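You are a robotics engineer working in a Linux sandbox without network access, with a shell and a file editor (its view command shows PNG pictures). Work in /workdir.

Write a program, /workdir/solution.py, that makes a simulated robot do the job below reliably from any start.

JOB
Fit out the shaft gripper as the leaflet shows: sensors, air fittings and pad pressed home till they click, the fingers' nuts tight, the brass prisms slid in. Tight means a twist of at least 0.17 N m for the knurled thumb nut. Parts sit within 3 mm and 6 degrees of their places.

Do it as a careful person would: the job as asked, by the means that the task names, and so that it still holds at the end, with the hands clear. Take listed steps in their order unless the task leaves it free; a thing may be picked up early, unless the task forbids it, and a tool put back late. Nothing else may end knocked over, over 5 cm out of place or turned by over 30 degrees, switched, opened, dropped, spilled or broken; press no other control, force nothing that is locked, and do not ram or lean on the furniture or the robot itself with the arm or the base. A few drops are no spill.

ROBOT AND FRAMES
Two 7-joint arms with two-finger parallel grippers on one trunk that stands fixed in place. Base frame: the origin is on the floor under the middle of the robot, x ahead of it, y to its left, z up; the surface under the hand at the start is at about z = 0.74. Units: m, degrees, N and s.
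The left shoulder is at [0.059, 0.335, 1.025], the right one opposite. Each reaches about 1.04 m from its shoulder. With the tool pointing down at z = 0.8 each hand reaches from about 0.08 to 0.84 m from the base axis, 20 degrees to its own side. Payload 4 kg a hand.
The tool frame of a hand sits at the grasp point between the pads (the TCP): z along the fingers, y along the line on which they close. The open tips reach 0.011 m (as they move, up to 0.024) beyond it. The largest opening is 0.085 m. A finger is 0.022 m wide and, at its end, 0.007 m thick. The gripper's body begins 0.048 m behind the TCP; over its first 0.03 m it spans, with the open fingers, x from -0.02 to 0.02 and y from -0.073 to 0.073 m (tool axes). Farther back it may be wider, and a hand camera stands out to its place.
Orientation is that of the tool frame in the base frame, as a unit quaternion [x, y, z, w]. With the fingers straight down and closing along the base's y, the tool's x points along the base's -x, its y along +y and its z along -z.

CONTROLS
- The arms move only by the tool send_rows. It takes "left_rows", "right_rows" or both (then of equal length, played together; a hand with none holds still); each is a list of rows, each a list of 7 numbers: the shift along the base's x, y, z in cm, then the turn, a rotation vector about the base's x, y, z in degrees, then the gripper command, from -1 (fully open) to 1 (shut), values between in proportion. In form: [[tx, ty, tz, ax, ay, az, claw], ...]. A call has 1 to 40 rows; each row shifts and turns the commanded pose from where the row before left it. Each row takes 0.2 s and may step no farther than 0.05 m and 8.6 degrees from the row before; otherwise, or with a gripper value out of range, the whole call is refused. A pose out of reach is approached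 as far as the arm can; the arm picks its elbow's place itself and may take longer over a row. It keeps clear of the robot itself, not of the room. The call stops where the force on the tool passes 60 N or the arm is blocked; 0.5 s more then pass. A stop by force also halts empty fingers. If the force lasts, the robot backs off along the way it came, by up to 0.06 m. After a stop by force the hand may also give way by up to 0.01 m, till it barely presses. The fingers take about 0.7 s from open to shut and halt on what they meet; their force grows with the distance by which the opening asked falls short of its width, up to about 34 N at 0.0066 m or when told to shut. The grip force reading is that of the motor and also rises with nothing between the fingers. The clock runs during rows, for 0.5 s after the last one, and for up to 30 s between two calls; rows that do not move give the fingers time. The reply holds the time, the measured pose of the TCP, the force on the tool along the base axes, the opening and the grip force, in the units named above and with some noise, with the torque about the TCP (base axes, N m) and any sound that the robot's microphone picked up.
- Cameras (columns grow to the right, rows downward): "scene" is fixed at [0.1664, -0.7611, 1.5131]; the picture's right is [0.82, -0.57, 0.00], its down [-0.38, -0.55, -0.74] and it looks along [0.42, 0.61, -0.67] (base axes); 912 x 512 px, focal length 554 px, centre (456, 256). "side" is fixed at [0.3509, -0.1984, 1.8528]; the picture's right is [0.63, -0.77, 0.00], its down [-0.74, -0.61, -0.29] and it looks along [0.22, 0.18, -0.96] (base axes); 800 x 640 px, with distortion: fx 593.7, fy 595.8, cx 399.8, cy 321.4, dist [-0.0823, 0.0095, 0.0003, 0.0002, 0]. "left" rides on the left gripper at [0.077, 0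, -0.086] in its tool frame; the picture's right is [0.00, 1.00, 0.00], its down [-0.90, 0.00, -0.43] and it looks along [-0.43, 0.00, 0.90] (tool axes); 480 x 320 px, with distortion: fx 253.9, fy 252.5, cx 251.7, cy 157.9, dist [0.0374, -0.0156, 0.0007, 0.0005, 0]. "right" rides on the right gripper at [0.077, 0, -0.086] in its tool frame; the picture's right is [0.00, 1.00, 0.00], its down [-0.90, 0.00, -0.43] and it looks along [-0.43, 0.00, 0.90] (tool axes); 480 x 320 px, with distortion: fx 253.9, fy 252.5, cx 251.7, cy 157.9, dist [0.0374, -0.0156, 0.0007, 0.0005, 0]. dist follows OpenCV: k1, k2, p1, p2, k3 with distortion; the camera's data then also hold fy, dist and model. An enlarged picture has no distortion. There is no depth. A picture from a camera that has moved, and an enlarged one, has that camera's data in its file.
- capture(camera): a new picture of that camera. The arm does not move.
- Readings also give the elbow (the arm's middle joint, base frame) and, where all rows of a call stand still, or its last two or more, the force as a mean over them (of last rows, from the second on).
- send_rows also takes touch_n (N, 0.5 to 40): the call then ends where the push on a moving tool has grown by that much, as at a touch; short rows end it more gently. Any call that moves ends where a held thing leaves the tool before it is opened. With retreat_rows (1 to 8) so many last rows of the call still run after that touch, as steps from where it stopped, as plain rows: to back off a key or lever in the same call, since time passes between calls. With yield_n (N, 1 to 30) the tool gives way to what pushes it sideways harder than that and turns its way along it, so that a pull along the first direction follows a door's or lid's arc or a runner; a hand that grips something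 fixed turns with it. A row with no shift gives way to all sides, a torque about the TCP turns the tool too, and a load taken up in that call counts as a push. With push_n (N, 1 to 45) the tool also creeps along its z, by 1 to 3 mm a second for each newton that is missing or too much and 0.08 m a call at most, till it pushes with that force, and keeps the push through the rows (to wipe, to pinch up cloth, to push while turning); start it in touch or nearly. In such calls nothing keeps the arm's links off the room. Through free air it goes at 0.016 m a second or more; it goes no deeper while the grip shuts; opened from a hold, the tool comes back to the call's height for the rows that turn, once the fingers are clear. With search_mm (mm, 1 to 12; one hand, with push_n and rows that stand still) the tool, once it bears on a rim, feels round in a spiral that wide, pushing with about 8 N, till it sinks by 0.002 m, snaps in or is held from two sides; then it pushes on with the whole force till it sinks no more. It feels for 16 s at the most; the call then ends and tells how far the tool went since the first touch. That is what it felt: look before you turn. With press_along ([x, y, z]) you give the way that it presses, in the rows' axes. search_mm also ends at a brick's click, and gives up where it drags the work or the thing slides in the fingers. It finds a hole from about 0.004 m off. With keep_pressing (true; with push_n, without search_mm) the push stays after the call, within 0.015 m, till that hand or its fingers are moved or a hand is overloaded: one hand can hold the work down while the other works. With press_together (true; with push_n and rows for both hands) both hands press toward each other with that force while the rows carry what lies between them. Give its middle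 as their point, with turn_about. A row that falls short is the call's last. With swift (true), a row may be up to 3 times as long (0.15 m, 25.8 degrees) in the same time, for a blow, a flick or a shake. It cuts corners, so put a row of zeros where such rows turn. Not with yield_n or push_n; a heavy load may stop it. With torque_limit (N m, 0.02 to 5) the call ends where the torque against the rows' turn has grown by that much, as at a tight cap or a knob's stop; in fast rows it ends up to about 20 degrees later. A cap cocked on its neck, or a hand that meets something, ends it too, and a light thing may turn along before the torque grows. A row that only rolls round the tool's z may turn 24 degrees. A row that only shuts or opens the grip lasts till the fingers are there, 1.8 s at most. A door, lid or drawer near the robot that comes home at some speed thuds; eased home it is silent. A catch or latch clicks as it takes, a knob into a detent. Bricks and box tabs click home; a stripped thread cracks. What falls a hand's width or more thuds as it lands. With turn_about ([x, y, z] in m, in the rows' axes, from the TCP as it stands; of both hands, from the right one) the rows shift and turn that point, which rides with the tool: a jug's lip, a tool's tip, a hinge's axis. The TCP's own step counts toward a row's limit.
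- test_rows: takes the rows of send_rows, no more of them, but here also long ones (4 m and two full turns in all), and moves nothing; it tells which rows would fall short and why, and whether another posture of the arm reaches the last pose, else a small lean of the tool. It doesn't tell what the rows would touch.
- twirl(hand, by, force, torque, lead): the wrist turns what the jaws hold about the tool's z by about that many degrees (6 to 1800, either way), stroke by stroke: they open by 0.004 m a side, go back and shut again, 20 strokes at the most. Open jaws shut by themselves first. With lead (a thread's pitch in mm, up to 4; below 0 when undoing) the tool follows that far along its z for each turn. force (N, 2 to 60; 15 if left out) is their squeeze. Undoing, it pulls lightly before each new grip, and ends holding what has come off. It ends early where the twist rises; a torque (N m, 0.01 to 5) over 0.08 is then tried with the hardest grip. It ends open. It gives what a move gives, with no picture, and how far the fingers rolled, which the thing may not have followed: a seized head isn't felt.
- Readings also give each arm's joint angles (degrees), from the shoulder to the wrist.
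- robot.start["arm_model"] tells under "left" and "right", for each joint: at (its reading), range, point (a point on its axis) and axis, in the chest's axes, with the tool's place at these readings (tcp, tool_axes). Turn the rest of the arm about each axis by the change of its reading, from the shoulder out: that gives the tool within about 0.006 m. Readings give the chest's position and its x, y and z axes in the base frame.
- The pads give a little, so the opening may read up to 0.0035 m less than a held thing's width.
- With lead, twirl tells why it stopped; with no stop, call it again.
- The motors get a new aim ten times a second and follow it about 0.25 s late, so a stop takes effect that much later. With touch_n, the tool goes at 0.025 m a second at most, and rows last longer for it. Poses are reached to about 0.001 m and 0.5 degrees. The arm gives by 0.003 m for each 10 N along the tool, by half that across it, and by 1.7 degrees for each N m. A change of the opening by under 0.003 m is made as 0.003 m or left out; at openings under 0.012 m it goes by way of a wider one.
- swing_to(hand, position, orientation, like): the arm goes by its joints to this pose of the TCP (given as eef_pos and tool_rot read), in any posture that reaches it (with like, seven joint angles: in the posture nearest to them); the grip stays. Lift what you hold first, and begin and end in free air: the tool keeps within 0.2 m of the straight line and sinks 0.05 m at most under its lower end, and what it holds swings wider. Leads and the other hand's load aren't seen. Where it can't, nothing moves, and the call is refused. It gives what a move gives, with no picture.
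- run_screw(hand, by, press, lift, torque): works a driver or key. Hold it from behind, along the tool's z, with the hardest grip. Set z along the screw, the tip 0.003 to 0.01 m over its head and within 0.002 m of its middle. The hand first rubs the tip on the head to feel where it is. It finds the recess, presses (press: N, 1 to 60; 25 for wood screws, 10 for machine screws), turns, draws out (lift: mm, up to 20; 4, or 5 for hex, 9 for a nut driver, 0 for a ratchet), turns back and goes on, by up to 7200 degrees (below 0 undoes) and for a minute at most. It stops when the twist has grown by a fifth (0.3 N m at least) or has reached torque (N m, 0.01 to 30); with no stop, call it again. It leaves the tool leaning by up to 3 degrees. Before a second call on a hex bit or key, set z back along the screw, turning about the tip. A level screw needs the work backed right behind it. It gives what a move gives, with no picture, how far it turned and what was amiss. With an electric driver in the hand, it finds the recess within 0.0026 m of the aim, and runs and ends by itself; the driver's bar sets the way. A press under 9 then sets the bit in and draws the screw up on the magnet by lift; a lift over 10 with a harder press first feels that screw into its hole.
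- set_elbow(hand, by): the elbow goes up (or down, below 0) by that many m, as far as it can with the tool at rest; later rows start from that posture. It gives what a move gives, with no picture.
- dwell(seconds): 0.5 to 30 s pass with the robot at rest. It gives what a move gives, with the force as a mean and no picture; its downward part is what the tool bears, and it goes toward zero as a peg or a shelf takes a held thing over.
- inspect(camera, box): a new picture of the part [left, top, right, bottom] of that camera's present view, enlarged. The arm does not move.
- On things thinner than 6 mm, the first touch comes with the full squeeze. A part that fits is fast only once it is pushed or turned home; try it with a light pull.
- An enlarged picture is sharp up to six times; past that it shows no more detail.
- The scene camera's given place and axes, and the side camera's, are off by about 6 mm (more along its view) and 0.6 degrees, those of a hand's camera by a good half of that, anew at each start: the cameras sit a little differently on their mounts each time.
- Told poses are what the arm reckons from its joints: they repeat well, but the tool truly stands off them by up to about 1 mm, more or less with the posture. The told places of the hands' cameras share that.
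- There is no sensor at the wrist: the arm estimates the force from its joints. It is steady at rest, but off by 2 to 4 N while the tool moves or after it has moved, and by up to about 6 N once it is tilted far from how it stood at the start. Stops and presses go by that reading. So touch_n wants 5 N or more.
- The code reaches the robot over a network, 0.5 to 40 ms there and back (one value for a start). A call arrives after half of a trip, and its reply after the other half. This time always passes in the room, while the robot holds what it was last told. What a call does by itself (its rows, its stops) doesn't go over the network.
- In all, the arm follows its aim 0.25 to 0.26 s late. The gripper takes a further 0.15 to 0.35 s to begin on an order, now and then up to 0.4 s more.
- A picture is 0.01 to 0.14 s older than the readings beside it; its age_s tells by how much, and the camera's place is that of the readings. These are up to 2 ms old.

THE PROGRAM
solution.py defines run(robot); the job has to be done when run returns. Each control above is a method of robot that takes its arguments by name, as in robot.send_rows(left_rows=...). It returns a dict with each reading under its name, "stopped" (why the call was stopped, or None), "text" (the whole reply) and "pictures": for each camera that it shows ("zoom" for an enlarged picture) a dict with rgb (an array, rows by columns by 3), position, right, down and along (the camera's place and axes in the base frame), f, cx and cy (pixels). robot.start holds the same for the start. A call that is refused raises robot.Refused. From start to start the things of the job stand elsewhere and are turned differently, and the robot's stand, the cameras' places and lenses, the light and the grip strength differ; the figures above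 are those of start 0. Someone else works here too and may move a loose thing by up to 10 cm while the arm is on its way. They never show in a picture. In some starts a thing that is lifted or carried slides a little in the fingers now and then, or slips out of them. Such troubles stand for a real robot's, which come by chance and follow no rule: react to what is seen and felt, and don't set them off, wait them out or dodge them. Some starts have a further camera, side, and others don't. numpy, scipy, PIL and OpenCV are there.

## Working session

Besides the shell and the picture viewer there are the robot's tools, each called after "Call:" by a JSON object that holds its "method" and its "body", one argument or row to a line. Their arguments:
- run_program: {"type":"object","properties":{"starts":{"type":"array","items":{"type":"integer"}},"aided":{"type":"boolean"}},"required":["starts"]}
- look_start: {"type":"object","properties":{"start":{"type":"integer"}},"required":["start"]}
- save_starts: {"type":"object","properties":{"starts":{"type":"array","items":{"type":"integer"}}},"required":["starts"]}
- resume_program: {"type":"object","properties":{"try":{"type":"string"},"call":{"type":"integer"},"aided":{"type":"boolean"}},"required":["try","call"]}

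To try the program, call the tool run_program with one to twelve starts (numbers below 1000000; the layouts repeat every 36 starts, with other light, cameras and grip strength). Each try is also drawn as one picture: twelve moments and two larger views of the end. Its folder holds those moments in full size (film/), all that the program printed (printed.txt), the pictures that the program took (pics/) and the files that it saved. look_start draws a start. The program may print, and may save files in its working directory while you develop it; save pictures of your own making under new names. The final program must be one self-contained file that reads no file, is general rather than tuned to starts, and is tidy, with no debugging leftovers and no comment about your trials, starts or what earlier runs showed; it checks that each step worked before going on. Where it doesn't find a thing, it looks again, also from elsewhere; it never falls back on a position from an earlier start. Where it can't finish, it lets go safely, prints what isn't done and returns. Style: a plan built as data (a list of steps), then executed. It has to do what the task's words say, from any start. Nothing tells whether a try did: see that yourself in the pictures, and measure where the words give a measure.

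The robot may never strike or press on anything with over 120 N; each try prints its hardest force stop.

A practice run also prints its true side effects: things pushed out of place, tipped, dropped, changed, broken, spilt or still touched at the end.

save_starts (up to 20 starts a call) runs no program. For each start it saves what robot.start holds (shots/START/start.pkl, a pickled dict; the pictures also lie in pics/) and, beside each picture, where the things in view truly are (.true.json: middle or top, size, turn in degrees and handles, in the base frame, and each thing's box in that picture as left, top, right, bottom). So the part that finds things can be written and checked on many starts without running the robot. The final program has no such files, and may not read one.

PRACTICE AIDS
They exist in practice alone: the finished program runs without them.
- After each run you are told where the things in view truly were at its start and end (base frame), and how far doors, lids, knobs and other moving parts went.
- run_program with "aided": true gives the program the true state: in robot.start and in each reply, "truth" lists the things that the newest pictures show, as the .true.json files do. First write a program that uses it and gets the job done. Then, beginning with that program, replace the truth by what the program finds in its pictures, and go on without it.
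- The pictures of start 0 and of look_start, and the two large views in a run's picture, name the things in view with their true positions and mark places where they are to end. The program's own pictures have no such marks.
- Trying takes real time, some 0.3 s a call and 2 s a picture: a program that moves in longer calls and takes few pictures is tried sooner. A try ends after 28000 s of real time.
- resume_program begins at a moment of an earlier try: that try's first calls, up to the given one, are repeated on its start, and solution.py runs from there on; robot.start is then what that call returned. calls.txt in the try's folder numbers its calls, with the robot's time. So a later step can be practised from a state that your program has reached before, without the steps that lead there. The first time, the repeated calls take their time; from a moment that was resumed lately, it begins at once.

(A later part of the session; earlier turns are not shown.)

```bash
cd /workdir && wc -l src/*.py dev/*.py && cat src/a_geom.py src/f_hand.py
```

```text
    91 src/a_geom.py
   150 src/b_shape.py
   105 src/c_kit.py
   135 src/d_fit.py
   180 src/e_find.py
   216 src/f_hand.py
    87 src/g_plan.py
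   221 src/h_bench.py
   253 src/i_look.py
   341 src/j_job.py
    31 dev/ba0.py
    42 dev/base0.py
     9 dev/blk.py
     9 dev/brief.py
    10 dev/calls.py
    39 dev/hook.py
    10 dev/lg.py
    30 dev/lib.py
    45 dev/meas.py
    36 dev/meas_body.py
    41 dev/meas_body2.py
    13 dev/meas_body3.py
    49 dev/meas_parts.py
    10 dev/mont.py
    12 dev/sh.py
    16 dev/t1.py
     7 dev/t2.py
    63 dev/t3.py
    17 dev/t4.py
    13 dev/t5.py
    22 dev/t6.py
    21 dev/t7.py
    11 dev/t_elb.py
    16 dev/t_false.py
    24 dev/t_find.py
    13 dev/t_held.py
    16 dev/t_keys.py
    13 dev/t_lay.py
    18 dev/t_map.py
    14 dev/t_nut.py
    29 dev/t_plan.py
    28 dev/t_post.py
    19 dev/tri.py
  2525 total
import itertools
from dataclasses import dataclass
from functools import cache, cached_property

import cv2
import numpy as np
from scipy.spatial import ConvexHull
from scipy.spatial.transform import Rotation

MM = 0.001
TABLE_Z = 0.74
UP = np.array([0.0, 0.0, 1.0])


# ---------------------------------------------------------------- poses (4 x 4 matrices)

def pose(xyz=(0, 0, 0), rotvec=(0, 0, 0)):
    """A pose from a position in m and a rotation vector in degrees."""
    T = np.eye(4)
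    T[:3, :3] = cv2.Rodrigues(np.radians(np.asarray(rotvec, float)))[0]
    T[:3, 3] = xyz
    return T


def flat(x, y, z, yaw=0.0):
    return pose((x, y, z), (0, 0, yaw))


def inverse(T):
    out = np.eye(4)
    out[:3, :3] = T[:3, :3].T
    out[:3, 3] = -T[:3, :3].T @ T[:3, 3]
    return out


def apply(T, points):
    return np.asarray(points, float) @ T[:3, :3].T + T[:3, 3]


def shifted(T, by):
    out = T.copy()
    out[:3, 3] += by
    return out


def raised(T, dz):
    return shifted(T, (0, 0, dz))


def turned(T, rotvec, about=None):
    """T turned about axes of the base frame that run through a point (its own origin by default)."""
    about = T[:3, 3] if about is None else np.asarray(about)
    return pose(about, rotvec) @ shifted(T, -about)


def turn_between(A, B):
    """The rotation vector, in degrees about the base axes, that takes A to B."""
    return Rotation.from_matrix(B[:3, :3] @ A[:3, :3].T).as_rotvec(degrees=True)


def yaw_of(T):
    return np.degrees(np.arctan2(T[1, 0], T[0, 0]))


def tilt_of(T):
    return angle_between(UP, T[:3, 2])


def wrap(angle):
    return (angle + 180.0) % 360.0 - 180.0


def norm(v):
    return float(np.linalg.norm(v))


def unit(v):
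    v = np.asarray(v, float)
    return v / np.maximum(np.linalg.norm(v, axis=-1, keepdims=True), 1e-12)


def dot(a, b):
    return (a * b).sum(-1)


def angle_between(a, b):
    return np.degrees(np.arctan2(np.linalg.norm(np.cross(a, b), axis=-1), dot(a, b)))


def ramp(value, zero, one):
    return np.clip((value - zero) / (one - zero), 0, 1)


# ---------------------------------------------------------------- one arm with its camera

DOWN = pose(rotvec=(0, 180, 0))
SHOULDER = np.array([0.059, 0.335, 1.025])
ROW_SHIFT, ROW_TURN, MOST_ROWS = 0.04, 8.0, 38
UPPER_ARM, FOREARM, WRIST_BACK, LONGEST = 0.4208, 0.3143, 0.3095, 0.731
MOST_BEND, MOST_ROLL, MOST_LEAN = 108.0, 182.0, 72.0


class Trouble(Exception):
    """An attempt at a step did not work out."""


def pointing_down(x, y, z, yaw=0.0):
    """A tool pose with the jaws straight down; at yaw 0 the camera looks away from the robot."""
    return flat(x, y, z, yaw) @ DOWN


def lean_and_yaw(T):
    """Splits a tool pose into a lean from straight down (a rotation vector) and a yaw."""
    lean = unit(np.cross(-UP, T[:3, 2])) * angle_between(-UP, T[:3, 2])
    return lean, yaw_of(pose(rotvec=-lean) @ T @ DOWN)


class Hand:
    def __init__(self, robot, name):
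        self.robot, self.name = robot, name
        self.side = 1 if name == "left" else -1
        self.shoulder = SHOULDER * (1, self.side, 1)
        self.lens = robot.capture(camera=name)["pictures"][name]
        self.mount_error = np.eye(4)
        self.claw = -1.0
        self.sounds = []
        self.shunned = []       # tool poses at which something went wrong
        self.read(robot.start)

    def read(self, reply):
        self.pose = pose(reply[self.name + "_eef_pos"])
        self.pose[:3, :3] = Rotation.from_quat(reply[self.name + "_tool_rot"]).as_matrix()
        self.opening = reply[self.name + "_opening"]
        self.force = np.array(reply[self.name + "_wrist_force"])
        self.torque = np.array(reply[self.name + "_ft_torque"])
        self.joints = np.array(reply[self.name + "_joint angles"])
        if reply.get("heard"):
            self.sounds.append(str(reply["heard"]))
        return reply

    @property
    def camera_in_tool(self):
        return CAMERA_MOUNT @ self.mount_error

    @property
    def clicks(self):
        return sum("snap" in sound or "click" in sound for sound in self.sounds)

    # -- what it can reach

    def to_wrist(self, tools):
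        return tools[..., :3, 3] - WRIST_BACK * tools[..., :3, 2] - self.shoulder

    def posture(self, tools):
        """The seven joint angles, with the elbow on top, for a tool pose or an array of them."""
        x, y, z = (tools[..., :3, i] for i in range(3))
        to_wrist = self.to_wrist(tools)
        span, way = np.linalg.norm(to_wrist, axis=-1, keepdims=True), unit(to_wrist)
        across = unit(np.cross(UP, way))
        cosine = np.clip((FOREARM ** 2 + span ** 2 - UPPER_ARM ** 2) / (2 * FOREARM * span), -1, 1)
        forearm = cosine * way + np.sqrt(1 - cosine ** 2) * np.cross(across, way)
        upper_arm = unit(to_wrist - FOREARM * forearm)
        swing, twist, roll = self.side * np.degrees(np.arctan2(
            [-way[..., 1], dot(z, across), -dot(forearm, y)],
            [way[..., 0], dot(z, np.cross(across, forearm)), dot(forearm, x)]))
        return np.array([swing, angle_between(UP, upper_arm), 0 * swing, angle_between(upper_arm, forearm),
                         twist, angle_between(forearm, z), roll])

    def effort(self, tools, lift):
        """How awkward each of an array of tool poses is; infinite where it, or a lift from it, is out of reach."""
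        to_wrist, lean = self.to_wrist(tools), angle_between(-UP, tools[..., :3, 2])
        span, stretch = np.sort(np.linalg.norm([to_wrist, to_wrist + lift * UP], axis=-1), axis=0)
        able = (stretch < LONGEST) & (span > 0.27) & (lean < MOST_LEAN) & (np.abs(tools[..., 2, 1]) < 0.45)
        tools, lean = tools[able], lean[able]
        twist, bend, roll = np.abs(self.posture(tools)[4:])
        cost = (0.25 * lean + 10 * ramp(lean, 45, 65) + 40 * np.abs(tools[:, 2, 1])
                + 15 * ramp(stretch[able], LONGEST - 0.016, LONGEST) ** 2 + roll / 60 + 30 * ramp(roll, 135, 165)
                + 30 * ramp(bend, 30, 15) + 30 * ramp(bend, MOST_BEND - 10, MOST_BEND) + 30 * ramp(twist, 95, 125))
        for T in self.shunned:
            cost += 15 * ((np.abs(tools - T) < (0.35, 0.35, 0.35, 0.02)).all((1, 2)))
        efforts = np.full(able.shape, np.inf)
        efforts[able] = np.where((bend < MOST_BEND) & (twist < 125), cost, np.inf)
        return efforts

    def eased(self, T):
        """The pose, tipped outward and shifted toward the shoulder as far as it takes to be in reach."""
        outward = unit(self.to_wrist(T) * (1, 1, 0))
        leans = (turned(T, np.cross(outward, UP) * lean) for lean in range(0, 90, 2))
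        T = next((L for L in leans if self.posture(L)[5] < MOST_BEND), T)
        to_wrist = self.to_wrist(T)
        excess = norm(to_wrist[:2]) - np.sqrt(max(LONGEST ** 2 - to_wrist[2] ** 2, 0.01))
        return shifted(T, -max(excess, 0) * outward)

    def viewpoint(self, point, distance, roll):
        """A pose that points at a point from a distance, leaning no more than the reach asks for.

        roll is the last joint's angle: at 0 the camera looks toward the shoulder, at 180 away from it.
        """
        outward = unit((point - self.shoulder) * (1, 1, 0))
        T = pointing_down(*(point + distance * UP), np.degrees(np.arctan2(*outward[1::-1])) + 180 - self.side * roll)
        leans = (turned(T, np.cross(outward, UP) * lean, point) for lean in range(0, 60, 2))
        return next((L for L in leans if norm(self.to_wrist(L)) < LONGEST - 0.015), self.eased(T))

    # -- moving

    def send(self, steps, **options):
        """Plays steps of (shift in m, turn in degrees) with the present grip; tells why they ended early, if they did."""
        rows = [[float(v) for v in (*(np.array(s[:3]) * 100), *s[3:], self.claw)] for s in steps]
        reply = self.read(self.robot.send_rows(**{self.name + "_rows": rows}, **options))
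        return reply["stopped"] or next((f"{key}: {reply[key]}" for key in reply if "out of reach" in key), None)

    def hold_still(self, rows=2):
        self.send([np.zeros(6)] * rows)

    def path(self, goals, pace):
        """For each goal, the poses that lead to it, turning the way round that the last joint allows."""
        legs, here, roll = [], self.pose, self.joints[6]
        for goal in goals:
            (lean0, yaw0), (lean1, yaw1) = lean_and_yaw(here), lean_and_yaw(goal)
            roll += wrap(self.posture(goal)[6] - self.posture(here)[6] + self.side * (yaw1 - yaw0))
            turn = min((wrap(yaw1 - yaw0) + k * 360 for k in (-1, 0, 1)),
                       key=lambda t: abs(t) + 30 * max(abs(roll - self.side * t) - MOST_ROLL, 0))
            roll = np.clip(roll - self.side * turn, -175, 175)
            start, way = here[:3, 3], goal[:3, 3] - here[:3, 3]
            n = int(np.ceil(max(norm(way) / pace, np.hypot(turn, norm(lean1 - lean0)) / ROW_TURN) - 1e-4))
            legs.append([turned(pointing_down(*(start + s * way), yaw0 + s * turn), lean0 + s * (lean1 - lean0))
                         for s in np.linspace(0, 1, n + 1)])
            here = goal
        return legs

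    def steps_through(self, goals, pace=ROW_SHIFT, turn_pace=8.5):
        steps = []
        for leg in self.path(goals, pace):
            for here, there in zip(leg, leg[1:]):
                step = np.r_[there[:3, 3] - here[:3, 3], turn_between(here, there)]
                pieces = int(norm(step[3:]) / turn_pace) + 1
                steps += [step / pieces] * pieces
        return steps

    def move(self, *goals):
        steps = self.steps_through(goals)
        while steps:
            now, steps = steps[:MOST_ROWS], steps[MOST_ROWS:]
            stop = self.send(now + ([] if steps else [np.zeros(6)] * 2))
            if stop:
                raise Trouble(f"the {self.name} arm stopped: {stop}")

    def settle_at(self, goal):
        """Goes to a goal nearby and corrects what it missed it by."""
        for _ in range(3):
            self.move(goal)
            if norm((self.pose - goal)[:2, 3]) < 0.4 * MM:
                break

    def swing(self, goal):
        """Goes to a goal high over the bench by the joints, which brings the elbow back on top."""
        self.read(self.robot.swing_to(hand=self.name, position=goal[:3, 3].tolist(), like=self.posture(goal).tolist(),
                                      orientation=Rotation.from_matrix(goal[:3, :3]).as_quat().tolist()))

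    def feel(self, *goals, touch=6.0):
        """Goes slowly through goals until something is touched; tells how far above the last the tool is then."""
        pace = max(0.005, norm((goals[-1] - self.pose)[:3, 3]) / 25)
        self.send(self.steps_through(goals, pace)[:MOST_ROWS] or [np.zeros(6)], touch_n=touch)
        return (self.pose - goals[-1])[2, 3]

    def press(self, force, deepest, free):
        """Pushes straight down, giving way sideways, till a click, the force or the depth, and lets up again.

        free is the force reading in free air.
        """
        start, sent, clicks = self.pose[:3, 3], np.zeros(3), self.clicks
        inward = unit((self.shoulder - start) * (1, 1, 0))
        for _ in range(30):
            felt = self.force - free
            if felt[2] > (min(force, 10) if self.clicks > clicks else force) or self.pose[2, 3] < deepest:
                break
            down = 2.5 * MM * ramp(norm(felt[:2]), 5, 2)
            step = np.r_[np.clip(felt[:2] * 0.2 * MM, -MM, MM), -down] + 0.12 * down * inward
            if self.send([np.r_[step, 0, 0, 0]]):
                return
            sent += step
        note("press", np.round((self.pose[:3, 3] - start) * 1000, 1), self.force - free)
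        self.send([np.r_[self.pose[:3, 3] - start - sent, 0, 0, 0] / 3] * 3)

    def set_opening(self, opening, wait=True):
        self.claw = float(np.clip(1 - 2 * opening / WIDEST, -1, 1))
        if wait:
            self.hold_still(1)

    # -- looking

    def look(self, points=None, margin=0.0):
        """A picture enlarged round points of the base frame; with none, the whole view."""
        height, width = self.lens["rgb"].shape[:2]
        size = np.array([width, height], float)
        middle, half = size / 2, size / 2
        if points is not None:
            seen = apply(inverse(self.pose @ self.camera_in_tool), np.atleast_2d(points))
            depth = np.maximum(seen[:, 2:], 0.03)
            pixels = self.lens["f"] * seen[:, :2] / depth + (self.lens["cx"], self.lens["cy"])
            rim = self.lens["f"] * margin / depth
            low, high = (pixels - rim).min(0), (pixels + rim).max(0)
            half = size / 2 * np.clip(((high - low) / size).max(), 1 / 6, 1)
            middle = np.clip((low + high) / 2, half, size - half)
        frame = [int(round(v)) for v in (*(middle - half), *(middle + half))]
        picture = self.robot.inspect(camera=self.name, box=frame)["pictures"]["zoom"]
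        return View(picture, self.pose, self.camera_in_tool, self.opening)
```

```bash
cd /workdir && cat src/g_plan.py src/j_job.py
```

```text
# ---------------------------------------------------------------- the plan

@dataclass(frozen=True)
class Grip:
    """A way to hold a part, in mm and degrees."""
    at: tuple                   # the part's point between the pads
    width: float
    beyond: float               # how far the tips reach past that point
    yaw: float = 0.0
    cost: float = 0.0
    stays_above: float = 0.0    # the height over the seat below which the jaws have no room
    aside: float = 0.0          # how far off the pads' middle the point is; such grips take up fallen parts


@dataclass(frozen=True, eq=False)
class Kind:
    name: str
    shape: Shape
    colour: str
    patch: float        # the least area of that colour that it shows, m^2
    alike: tuple        # the turns that leave it as it was
    falls: tuple        # the sides on which it can lie
    lead_in: float      # how far above its seat it meets its pin, socket or slot, mm
    grips: tuple

    @property
    def round(self):
        return self.alike is ROUND


@dataclass(frozen=True, eq=False)
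class Step:
    action: str         # "press", "set", "screw" or "slide"
    kind: Kind
    place: str
    seat: np.ndarray    # the part's pose in the body's frame

    def __str__(self):
        return f"{self.action} a {self.kind.name} {self.place}"


ROUND = tuple(all_round(np.eye(4), 15))
EITHER_END_UP = (np.eye(4), pose((0, 0, 36 * MM), (180, 0, 0)))

PADS = Kind("pad", PAD, "red", 1e-4, ROUND, ((1, 0, 0),), 13.5,
            (Grip((0, 0, 15), 24, 9), Grip((0, 0, 21), 24, 8, cost=5), Grip((0, 0, 17), 24, 6, cost=8, aside=3)))
SENSORS = Kind("sensor", SENSOR, "orange", 4e-5, ROUND, ((1, 0, 0),), 18,
               (Grip((0, 0, 39), 12, 14), Grip((0, 0, 43), 12, 9, cost=5), Grip((0, 0, 32), 12, 3.5, cost=12, aside=7)))
VALVES = Kind("throttle valve", VALVE, "blue", 6e-5, ROUND, ((1, 0, 0),), 12,
              (Grip((0, 0, 14), 19, 9), Grip((0, 0, 18), 19, 7, cost=5), Grip((0, 0, 14), 19, 5, cost=10, aside=5)))
SILENCERS = Kind("silencer", SILENCER, "brown", 1e-4, ROUND, ((1, 0, 0.04),), 12,
                 (Grip((0, 0, 28), 17, 10), Grip((0, 0, 30), 17, 8, cost=3), Grip((0, 0, 27), 17, 5, cost=10, aside=5)))
FINGERS = Kind("finger", FINGER, "metal", 2e-4, (np.eye(4),), ((0, 1, 0), (0, -1, 0), (1, 0, 0), (-0.684, 0, 0.729)), 22,
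               (Grip((29, 0, 56), 29.6, 12), Grip((28.8, 0, 54), 20, 10, yaw=90),
                Grip((27, 0, 46), 29.6, 6, cost=8, aside=4), Grip((28.8, 0, 50), 20, 8, yaw=90, cost=8, aside=2),
                Grip((27, 0, 12), 29.6, 9, cost=8, aside=1)))
NUTS = Kind("thumb nut", NUT, "black", 2e-4, ROUND, ((1, 0, 0), (0.92, 0, -0.39), (0, 0, 1)), 10,
            (Grip((0, 0, 18.5), 24.6, 7), Grip((0, 0, 20), 24.6, 4, cost=5),
             Grip((0, 0, 18), 24.6, 5, cost=8, aside=3), Grip((0, 0, 6), 13.6, 4, cost=15, aside=6)))
PRISMS = Kind("prism", PRISM, "brass", 2.5e-4, EITHER_END_UP, ((0, 1, 0), (1, 0, 0), (-1, 0, 0), (-0.5, 0.87, 0)), 36,
              (Grip((10.5, 0, 28), 29.6, 9), Grip((0, 0, 31.5), 24.5, 5, yaw=90, cost=28, stays_above=36),
               Grip((2, 0, 22), 29.6, 6, cost=6, aside=3), Grip((0, 0, 30), 24.5, 8, yaw=90, cost=10, aside=2)))


def on_body(x, y, z, yaw=0.0):
    return flat(x * MM, y * MM, z * MM, yaw)


SIDES = {"left": 1, "right": -1}
SLIDES = {f"{row} {side}": on_body(x, y * 71.0, SLIDE_TOP, -90 * y)
          for row, x in (("back", ROW), ("front", -ROW)) for side, y in SIDES.items()}
NUT_ON_FINGER, PRISM_IN_FINGER = on_body(-22, 0, 12.1), on_body(41.4, 0, 36.2)

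PLAN = [
    Step("press", PADS, "onto the middle pin", on_body(0, 0, 52.5)),
    *(Step("press", SENSORS, f"into the {side} socket", on_body(0, y * SOCKET, 56.5)) for side, y in SIDES.items()),
    *(Step("press", VALVES, f"onto the inner {side} nipple", on_body(NIPPLE, y * 25, MANIFOLD_TOP))
      for side, y in SIDES.items()),
    *(Step("press", SILENCERS, f"onto the outer {side} nipple", on_body(NIPPLE, y * 75, MANIFOLD_TOP))
      for side, y in SIDES.items()),
    *(Step("set", FINGERS, f"on the {name} slide", slide) for name, slide in SLIDES.items()),
    *(Step("screw", NUTS, f"onto the {name} stud", slide @ NUT_ON_FINGER) for name, slide in SLIDES.items()),
    *(Step("slide", PRISMS, f"into the {name} finger", slide @ PRISM_IN_FINGER) for name, slide in SLIDES.items()),
]
KINDS = (FINGERS, PRISMS, PADS, VALVES, SILENCERS, NUTS, SENSORS)


# ---------------------------------------------------------------- carrying out the steps

ATTEMPTS = 10
DETOUR = 14.0
PUSH = {"press": 30.0, "set": 12.0, "screw": 8.0, "slide": 12.0}
AIMS = [(0, 0), (0, 0), (1, 0), (-1, 0), (0, 1), (0, -1)]
HOME = 2 * MM
THREAD, PITCH, TIGHT = 6 * MM, 1 * MM, 0.3


@dataclass
class Load:
    """A part between the jaws."""
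    hand: Hand
    kind: Kind
    grasp: Grasp
    in_tool: np.ndarray

    @property
    def pose(self):
        return self.hand.pose @ self.in_tool

    @property
    def held(self):
        return self.hand.claw > 0.99 and self.hand.opening > 0.004

    @property
    def outline(self):
        return apply(self.in_tool, self.kind.shape.samples[:, :3])

    def tool_for(self, T, height=0.0):
        return raised(T @ inverse(self.in_tool), height)


class Fitter(Workplace):
    def __init__(self, robot):
        super().__init__(robot)
        self.leads = []     # where parts went missing, as (kind, place)

    def carry_out(self, step):
        """Tries a step until it is seen to be done; tells whether it is."""
        note("STEP", step)
        for _ in range(ATTEMPTS):
            try:
                if step not in self.fitted:
                    move = self.choose(step)
                    if not move:
                        break
                    self.bring(move, step)
                if step in self.fitted:
                    if step.action == "screw":
                        self.tighten(step)
                    return True
            except self.mishaps as trouble:
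                note("TROUBLE", trouble)
                self.withdraw()
        return False

    def lost(self, kind, place, how):
        self.leads.append((kind, place))
        return Trouble(f"the {kind.name} {how}")

    def withdraw(self):
        """Lets go of whatever the working hand holds, after setting it down, and lifts the hand clear."""
        hand = self.hand
        if hand.claw > 0.99 and hand.opening > 0.004:
            hand.feel(raised(hand.pose, TABLE_Z + 0.02 - hand.pose[2, 3]))
            hand.set_opening(hand.opening + RELEASE_GAP)
        if hand.pose[2, 3] < 0.92:
            hand.send(hand.steps_through([hand.eased(raised(hand.pose, height)) for height in (0.02, 0.05)]))

    # -- choosing

    def choose(self, step):
        """The next move toward a step: a part straight to its seat, or else to a better place or attitude."""
        while self.leads:
            self.search(*self.leads.pop())
        wanted = sum(s.kind is step.kind and s not in self.fitted for s in PLAN)
        while True:
            things = sorted((t for t in self.loose if t.kind is step.kind), key=lambda t: -t.score)[:wanted]
            seats = [self.body @ step.seat @ turn for turn in step.kind.alike]
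            for group in ([t for t in things if not t.on_bench], things):
                move = Transfer(np.inf)
                for thing in group:
                    move = plan_transfer(self.hands, thing, seats, self.room(but=thing), best=move)
                for thing in group if move.cost > 2 * DETOUR else ():
                    move = self.plan_aside(thing, self.room(but=thing), seats, move)
                if move.hand:
                    return self.make_way(step, move.thing) or move
            if len(self.loose) > len(PLAN) + 4 or not self.search(step.kind):
                return None

    def plan_aside(self, thing, room, seats=None, best=Transfer(np.inf)):
        """The easiest way to stand a thing on a clear spot, turned to suit the seats, or at least to lay it there."""
        kind, spot = thing.kind, flat(*self.clear_spot(thing, room), 0)
        upright, lying = ([spot @ T for T in all_round(rest, 30)] for rest in rests_of(kind)[:2])
        onward = np.full(len(upright), DETOUR)
        if seats:
            onward += [plan_transfer(self.hands, Thing(kind, T), seats, room).cost for T in upright[:1 if kind.round else None]]
        if tilt_of(thing.pose) > 30:
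            return plan_transfer(self.hands, thing, upright + lying, room, np.r_[onward, onward + 60], best)
        return plan_transfer(self.hands, thing, upright, room, onward, best)

    def make_way(self, step, chosen):
        """A move that gets a loose part away from the body if the step's part would shut it in."""
        near = [t for t in self.loose if t is not chosen and norm(t.middle - (self.body @ step.seat)[:3, 3]) < 0.2]
        fixed = [(BODY, self.body)] + [(s.kind.shape, self.body @ s.seat) for s in (*self.fitted, step)]
        before, after = Room(self.foreign, fixed[:-1]), Room(self.foreign, fixed)
        for thing in near:
            if self.plan_aside(thing, after).cost > self.plan_aside(thing, before).cost + 20:
                move = self.plan_aside(thing, self.room(but=thing))
                if move.hand:
                    note("MAKE WAY", thing.kind.name)
                    return move
        return None

    # -- taking and putting down

    def bring(self, move, step):
        in_body = inverse(self.body) @ move.goal
        load = self.take(move)
        try:
            if not move.to_seat:
                return self.set_down(load, move.goal)
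            clicked = self.insert(load, step, in_body)
        except self.mishaps as trouble:
            if not load.held:
                raise self.lost(load.kind, load.pose[:3, 3], "slipped out of the jaws") from trouble
            note("GIVE UP", trouble)
            move.hand.shunned.append(move.goal @ move.grasp.tool)
            self.set_down(load, move.start)
            self.refind_body()
            raise
        self.release(load)
        self.confirm(step, clicked)

    def take(self, move):
        hand, thing, grasp, shape = move.hand, move.thing, move.grasp, move.thing.kind.shape
        note("take", hand.name, "cost", round(move.cost), "lean", round(180 - tilt_of(move.start @ grasp.tool)), round(180 - tilt_of(move.goal @ grasp.tool)), thing.kind.grips.index(grasp.grip), thing.middle, "seat" if move.to_seat else move.goal[:3, 3])
        self.use(hand)
        hand.set_opening(grasp.width + PICK_GAP, wait=False)
        hand.shunned.append(move.start @ grasp.tool)
        self.travel(hand, hand.eased(raised(move.start @ grasp.tool, LOOK_HEIGHT)))
        view, covers = hand.look(apply(move.start, shape.corners), 0.01), self.standing(but=thing)
        found = max((refine([view], shape, T, ON_BENCH, (3, 2, 1, 0.6, 0.4), covers)
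                     for T in (move.start, recognise(view, shape, [move.start], thing.middle, 0.008, covers).pose)),
                    key=lambda f: f.score)
        note("pre", view.n, round(found.score, 2), wdelta(move.start, found.pose))
        if found.score < LIKELY:
            self.loose.remove(thing)
            hand.shunned.pop()
            raise self.lost(thing.kind, thing.middle, "is no longer where it was")
        thing.pose = found.pose
        tool = found.pose @ grasp.tool
        hand.move(hand.eased(raised(tool, LOOK_HEIGHT - 0.01)))
        short = hand.feel(hand.eased(raised(tool, 0.02)), tool)
        if short > 0.002:
            raise Trouble("the jaws met something on the way down")
        hand.set_opening(0)
        if abs(hand.opening - grasp.width) > 0.003:
            hand.set_opening(max(hand.opening, grasp.width) + PICK_GAP)
            raise Trouble(f"the jaws did not close on the {thing.kind.name}")
        self.loose.remove(thing)
        hand.shunned.pop()
        off = inverse(hand.pose) @ tool
        centred = pose(off[:3, 3] * (1, 0, 1), turn_between(np.eye(4), off) * (0, 1, 0))
        load = Load(hand, thing.kind, grasp, centred @ inverse(grasp.tool))
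        self.watch(load, [0])
        return load

    def watch(self, load, slides=range(-4, 13, 2)):
        """Looks how the part sits in the jaws now; slides (mm) are how far down it may have gone."""
        hand, shape, covers = load.hand, load.kind.shape, self.standing()
        if not load.held:
            raise Trouble(f"the {load.kind.name} is not in the jaws")
        view = hand.look(apply(load.pose, shape.corners), 0.008)
        tries = [(refine([view], shape, raised(load.pose, -slide * MM), (3e-4, 2e-4, 1e-3 if slide else 2e-4, 0.1, 0.2, 0.1),
                         (0.8, 0.5, 0.4), covers, hand.pose), 0.05 * bool(slide)) for slide in slides]
        found = max(tries, key=lambda t: t[0].score - t[1])[0]
        swung = refine([view], shape, found.pose, (0.002, 2e-4, 0.002, 0.1, 3, 0.1), (3, 2, 1, 0.6, 0.4), covers, hand.pose)
        note("watch", view.n, round(found.score, 2), wdelta(load.pose, found.pose)[:3], round(swung.score, 2), hand.opening)
        keep("held", view.n, load.kind.name, load.in_tool)
        found = swung if swung.score > found.score + 0.15 else found
        if found.score > 0.4:
            load.in_tool = inverse(hand.pose) @ found.pose

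    def release(self, load):
        hand = load.hand
        hand.set_opening(load.grasp.width + RELEASE_GAP)
        hand.move(*(hand.eased(raised(hand.pose, height)) for height in (0.015, 0.035)))

    def set_down(self, load, goal):
        hand = load.hand
        self.travel(hand, hand.eased(load.tool_for(goal, 0.02)), load.outline)
        self.watch(load)
        hand.move(load.tool_for(goal, 0.008))
        hand.feel(load.tool_for(goal, -0.002), touch=5)
        note("down", wdelta(goal, load.pose))
        self.enter(Thing(load.kind, goal))
        self.release(load)

    # -- seating

    def insert(self, load, step, in_body):
        """Brings the held part over its seat and down as far as it goes; tells whether it clicked."""
        hand, lead_in = load.hand, load.kind.lead_in * MM
        end = THREAD if step.action == "screw" else load.grasp.let_go

        def seat():
            return self.body @ self.play(step) @ in_body

        def sight(margin, reach):
            self.watch(load)
            view, covers = hand.look(seat()[:3, 3], margin), [(load.kind.shape, load.pose)]
            seen = self.follow_body([view], reach, covers)
            self.follow_finger(view, step, covers)
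            return seen

        self.travel(hand, load.tool_for(seat(), lead_in + 0.02), load.outline, descend=False)
        if not sight(0.09, 5) and not self.follow_body([hand.look()], 12, [(load.kind.shape, load.pose)]):
            raise Trouble("the body is no longer where it was")
        hand.move(hand.eased(load.tool_for(seat(), lead_in + 0.015)), load.tool_for(seat(), lead_in + 0.005))
        for aim in AIMS:
            sight(0.055, 1.5)
            target = shifted(seat(), np.r_[aim, 0] * MM)
            hand.settle_at(load.tool_for(target, lead_in + 0.002))
            free, clicks = hand.force, hand.clicks
            note("miss", wdelta(target, load.pose), free)
            if hand.feel(load.tool_for(target, end - 0.004)) > 0.005 or step.action == "press":
                hand.press(PUSH[step.action], load.tool_for(target, end - 0.005)[2, 3], free)
            note("at", wdelta(target, load.pose), hand.force)
            if step.action == "press" and hand.clicks > clicks:
                return True
            if step.action == "press" or (load.pose - target)[2, 3] > end + HOME:
                self.watch(load, range(-20, 13, 2))
            if (load.pose - target)[2, 3] < (lead_in - 0.004 if step.action == "press" else end + HOME):
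                return False
            hand.move(raised(hand.pose, 0.004), load.tool_for(target, lead_in + 0.005))
        raise Trouble(f"the {load.kind.name} does not go in")

    def finger_under(self, step):
        return next((s for s in self.fitted if step.kind is PRISMS and np.allclose(s.seat @ PRISM_IN_FINGER, step.seat)), None)

    def play(self, step):
        """How far the finger that takes a step's part stands off its own seat."""
        finger = self.finger_under(step)
        return self.fitted[finger] @ inverse(finger.seat) if finger else np.eye(4)

    def follow_finger(self, view, step, covers):
        finger = self.finger_under(step)
        if finger:
            found = refine([view], FINGER, self.body @ self.fitted[finger], (5e-4, 5e-4, 1e-5, 1e-3, 1e-3, 1),
                           (1.5, 1, 0.6, 0.4), self.standing(but=finger) + covers)
            note("finger", round(found.score, 2), delta(self.body @ step.seat, found.pose @ PRISM_IN_FINGER)[[0, 1, 5]])
            if found.score > LIKELY:
                self.fitted[finger] = inverse(self.body) @ found.pose

    def inspect(self, step, heights=(0, 4, 8, 12)):
        """Where a step's part is, if it is seen over its seat, from where the hand is or else from elsewhere."""
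        shape = step.kind.shape
        for roll in (None, 60, -60):
            seat = self.body @ self.play(step) @ step.seat
            if roll is not None:
                self.follow_body([self.face(apply(seat, shape.middle), 0.1, roll).look()], 12)
            view = self.hand.look(apply(seat, shape.corners), 0.015)
            found = max((refine([view], shape, raised(seat, height * MM), (4e-4, 4e-4, 0.004, 0.3, 0.3, 1),
                                (3, 2, 1, 0.6, 0.4), self.standing(but=step)) for height in heights), key=lambda f: f.score)
            note("check", view.n, round(found.score, 2), delta(seat, found.pose))
            if found.score > LIKELY:
                return found.pose, (found.pose - seat)[2, 3]
        self.fitted.pop(step, None)
        raise self.lost(step.kind, seat[:3, 3], "is not on its seat")

    def confirm(self, step, clicked):
        """Makes sure that a part that was let go is home, and pushes it there if it is not."""
        end = THREAD * (step.action == "screw")
        seen, height = self.inspect(step)
        if (step.action == "press" and not clicked) or (step.action == "slide" and height > HOME):
            clicked = self.push_home(step, seen) and step.action == "press"
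            seen, height = self.inspect(step)
        if height > end + 1.5 * HOME and not clicked:
            self.enter(Thing(step.kind, seen))
            raise Trouble(f"the {step.kind.name} stands {height / MM:.0f} mm above its seat")
        self.fitted[step] = raised(inverse(self.body) @ seen, end - height)

    def push_home(self, step, seen):
        """Presses on top of a part with the shut jaws; tells whether it clicked."""
        hand, shape = self.hand, step.kind.shape
        tips = jaws_outline(0.0) @ hand.pose[:3, :3].T
        tip = tips[tips[:, 2] < tips[:, 2].min() + MM].mean(0)
        touching = hand.pose.copy()
        touching[:3, 3] = apply(seen, shape.corners[:, 2].max() * UP) - tip
        hand.move(hand.eased(raised(touching, 0.01)))
        hand.set_opening(0)
        free, clicks = hand.force, hand.clicks
        deepest = raised(touching, (self.body @ step.seat - seen)[2, 3] - 0.004)
        hand.feel(hand.eased(touching), deepest)
        hand.press(1.2 * PUSH[step.action], deepest[2, 3], free)
        note("pushed", wdelta(deepest, hand.pose))
        hand.move(hand.eased(raised(touching, 0.03)))
        hand.set_opening(0.045)
        return hand.clicks > clicks

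    # -- the nuts

    def tighten(self, step):
        """Runs a nut down its stud, stroke by stroke, until the twist is there and the nut is seen to be down."""
        hand, stroke = plan_stroke(self.hands, self.body @ step.seat, self.room(but=step))
        if not hand:
            raise Trouble("no hand can turn the nut")
        stroke, width = inverse(self.body) @ stroke, NUTS.grips[0].width * MM
        self.use(hand)
        hand.set_opening(width + PICK_GAP, wait=False)
        self.travel(hand, hand.eased(raised(self.body @ stroke[len(stroke) // 2], 0.03)))
        self.follow_body([hand.look((self.body @ step.seat)[:3, 3], 0.07)], 3)
        height = (self.fitted[step] - step.seat)[2, 3]
        note("stroke", hand.name, len(stroke), round(180 - tilt_of(stroke[0])))
        hand.move(*(hand.eased(raised(self.body @ stroke[len(stroke) // 2], height + up)) for up in (0.012, 0)))
        total = 0
        while total < 2400:
            hand.move(*(raised(self.body @ T, height) for T in stroke[len(stroke) // 2 if not total else -1::-1]))
            hand.set_opening(0)
            before, twist, force = hand.pose, hand.torque[2], hand.force
            steps = hand.steps_through([raised(self.body @ T, height - 0.002) for T in stroke[1:]])
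            if total > 2100: break
            stop = hand.send(steps)
            turn = -turn_between(before, hand.pose)[2]
            total += turn
            height = max(height - PITCH * turn / 360, 0)
            hand.set_opening(width + RELEASE_GAP)
        note("total", total)
        self.after_strokes(hand, step, stroke)
        hand.set_opening(width + RELEASE_GAP)
        hand.move(*(hand.eased(raised(hand.pose, up)) for up in (0.015, 0.035)))
        seen, height = self.inspect(step, (0, 3, 6))
        self.fitted[step] = raised(step.seat, max(height, 0))

    def after_strokes(self, hand, step, stroke):
        pass
```

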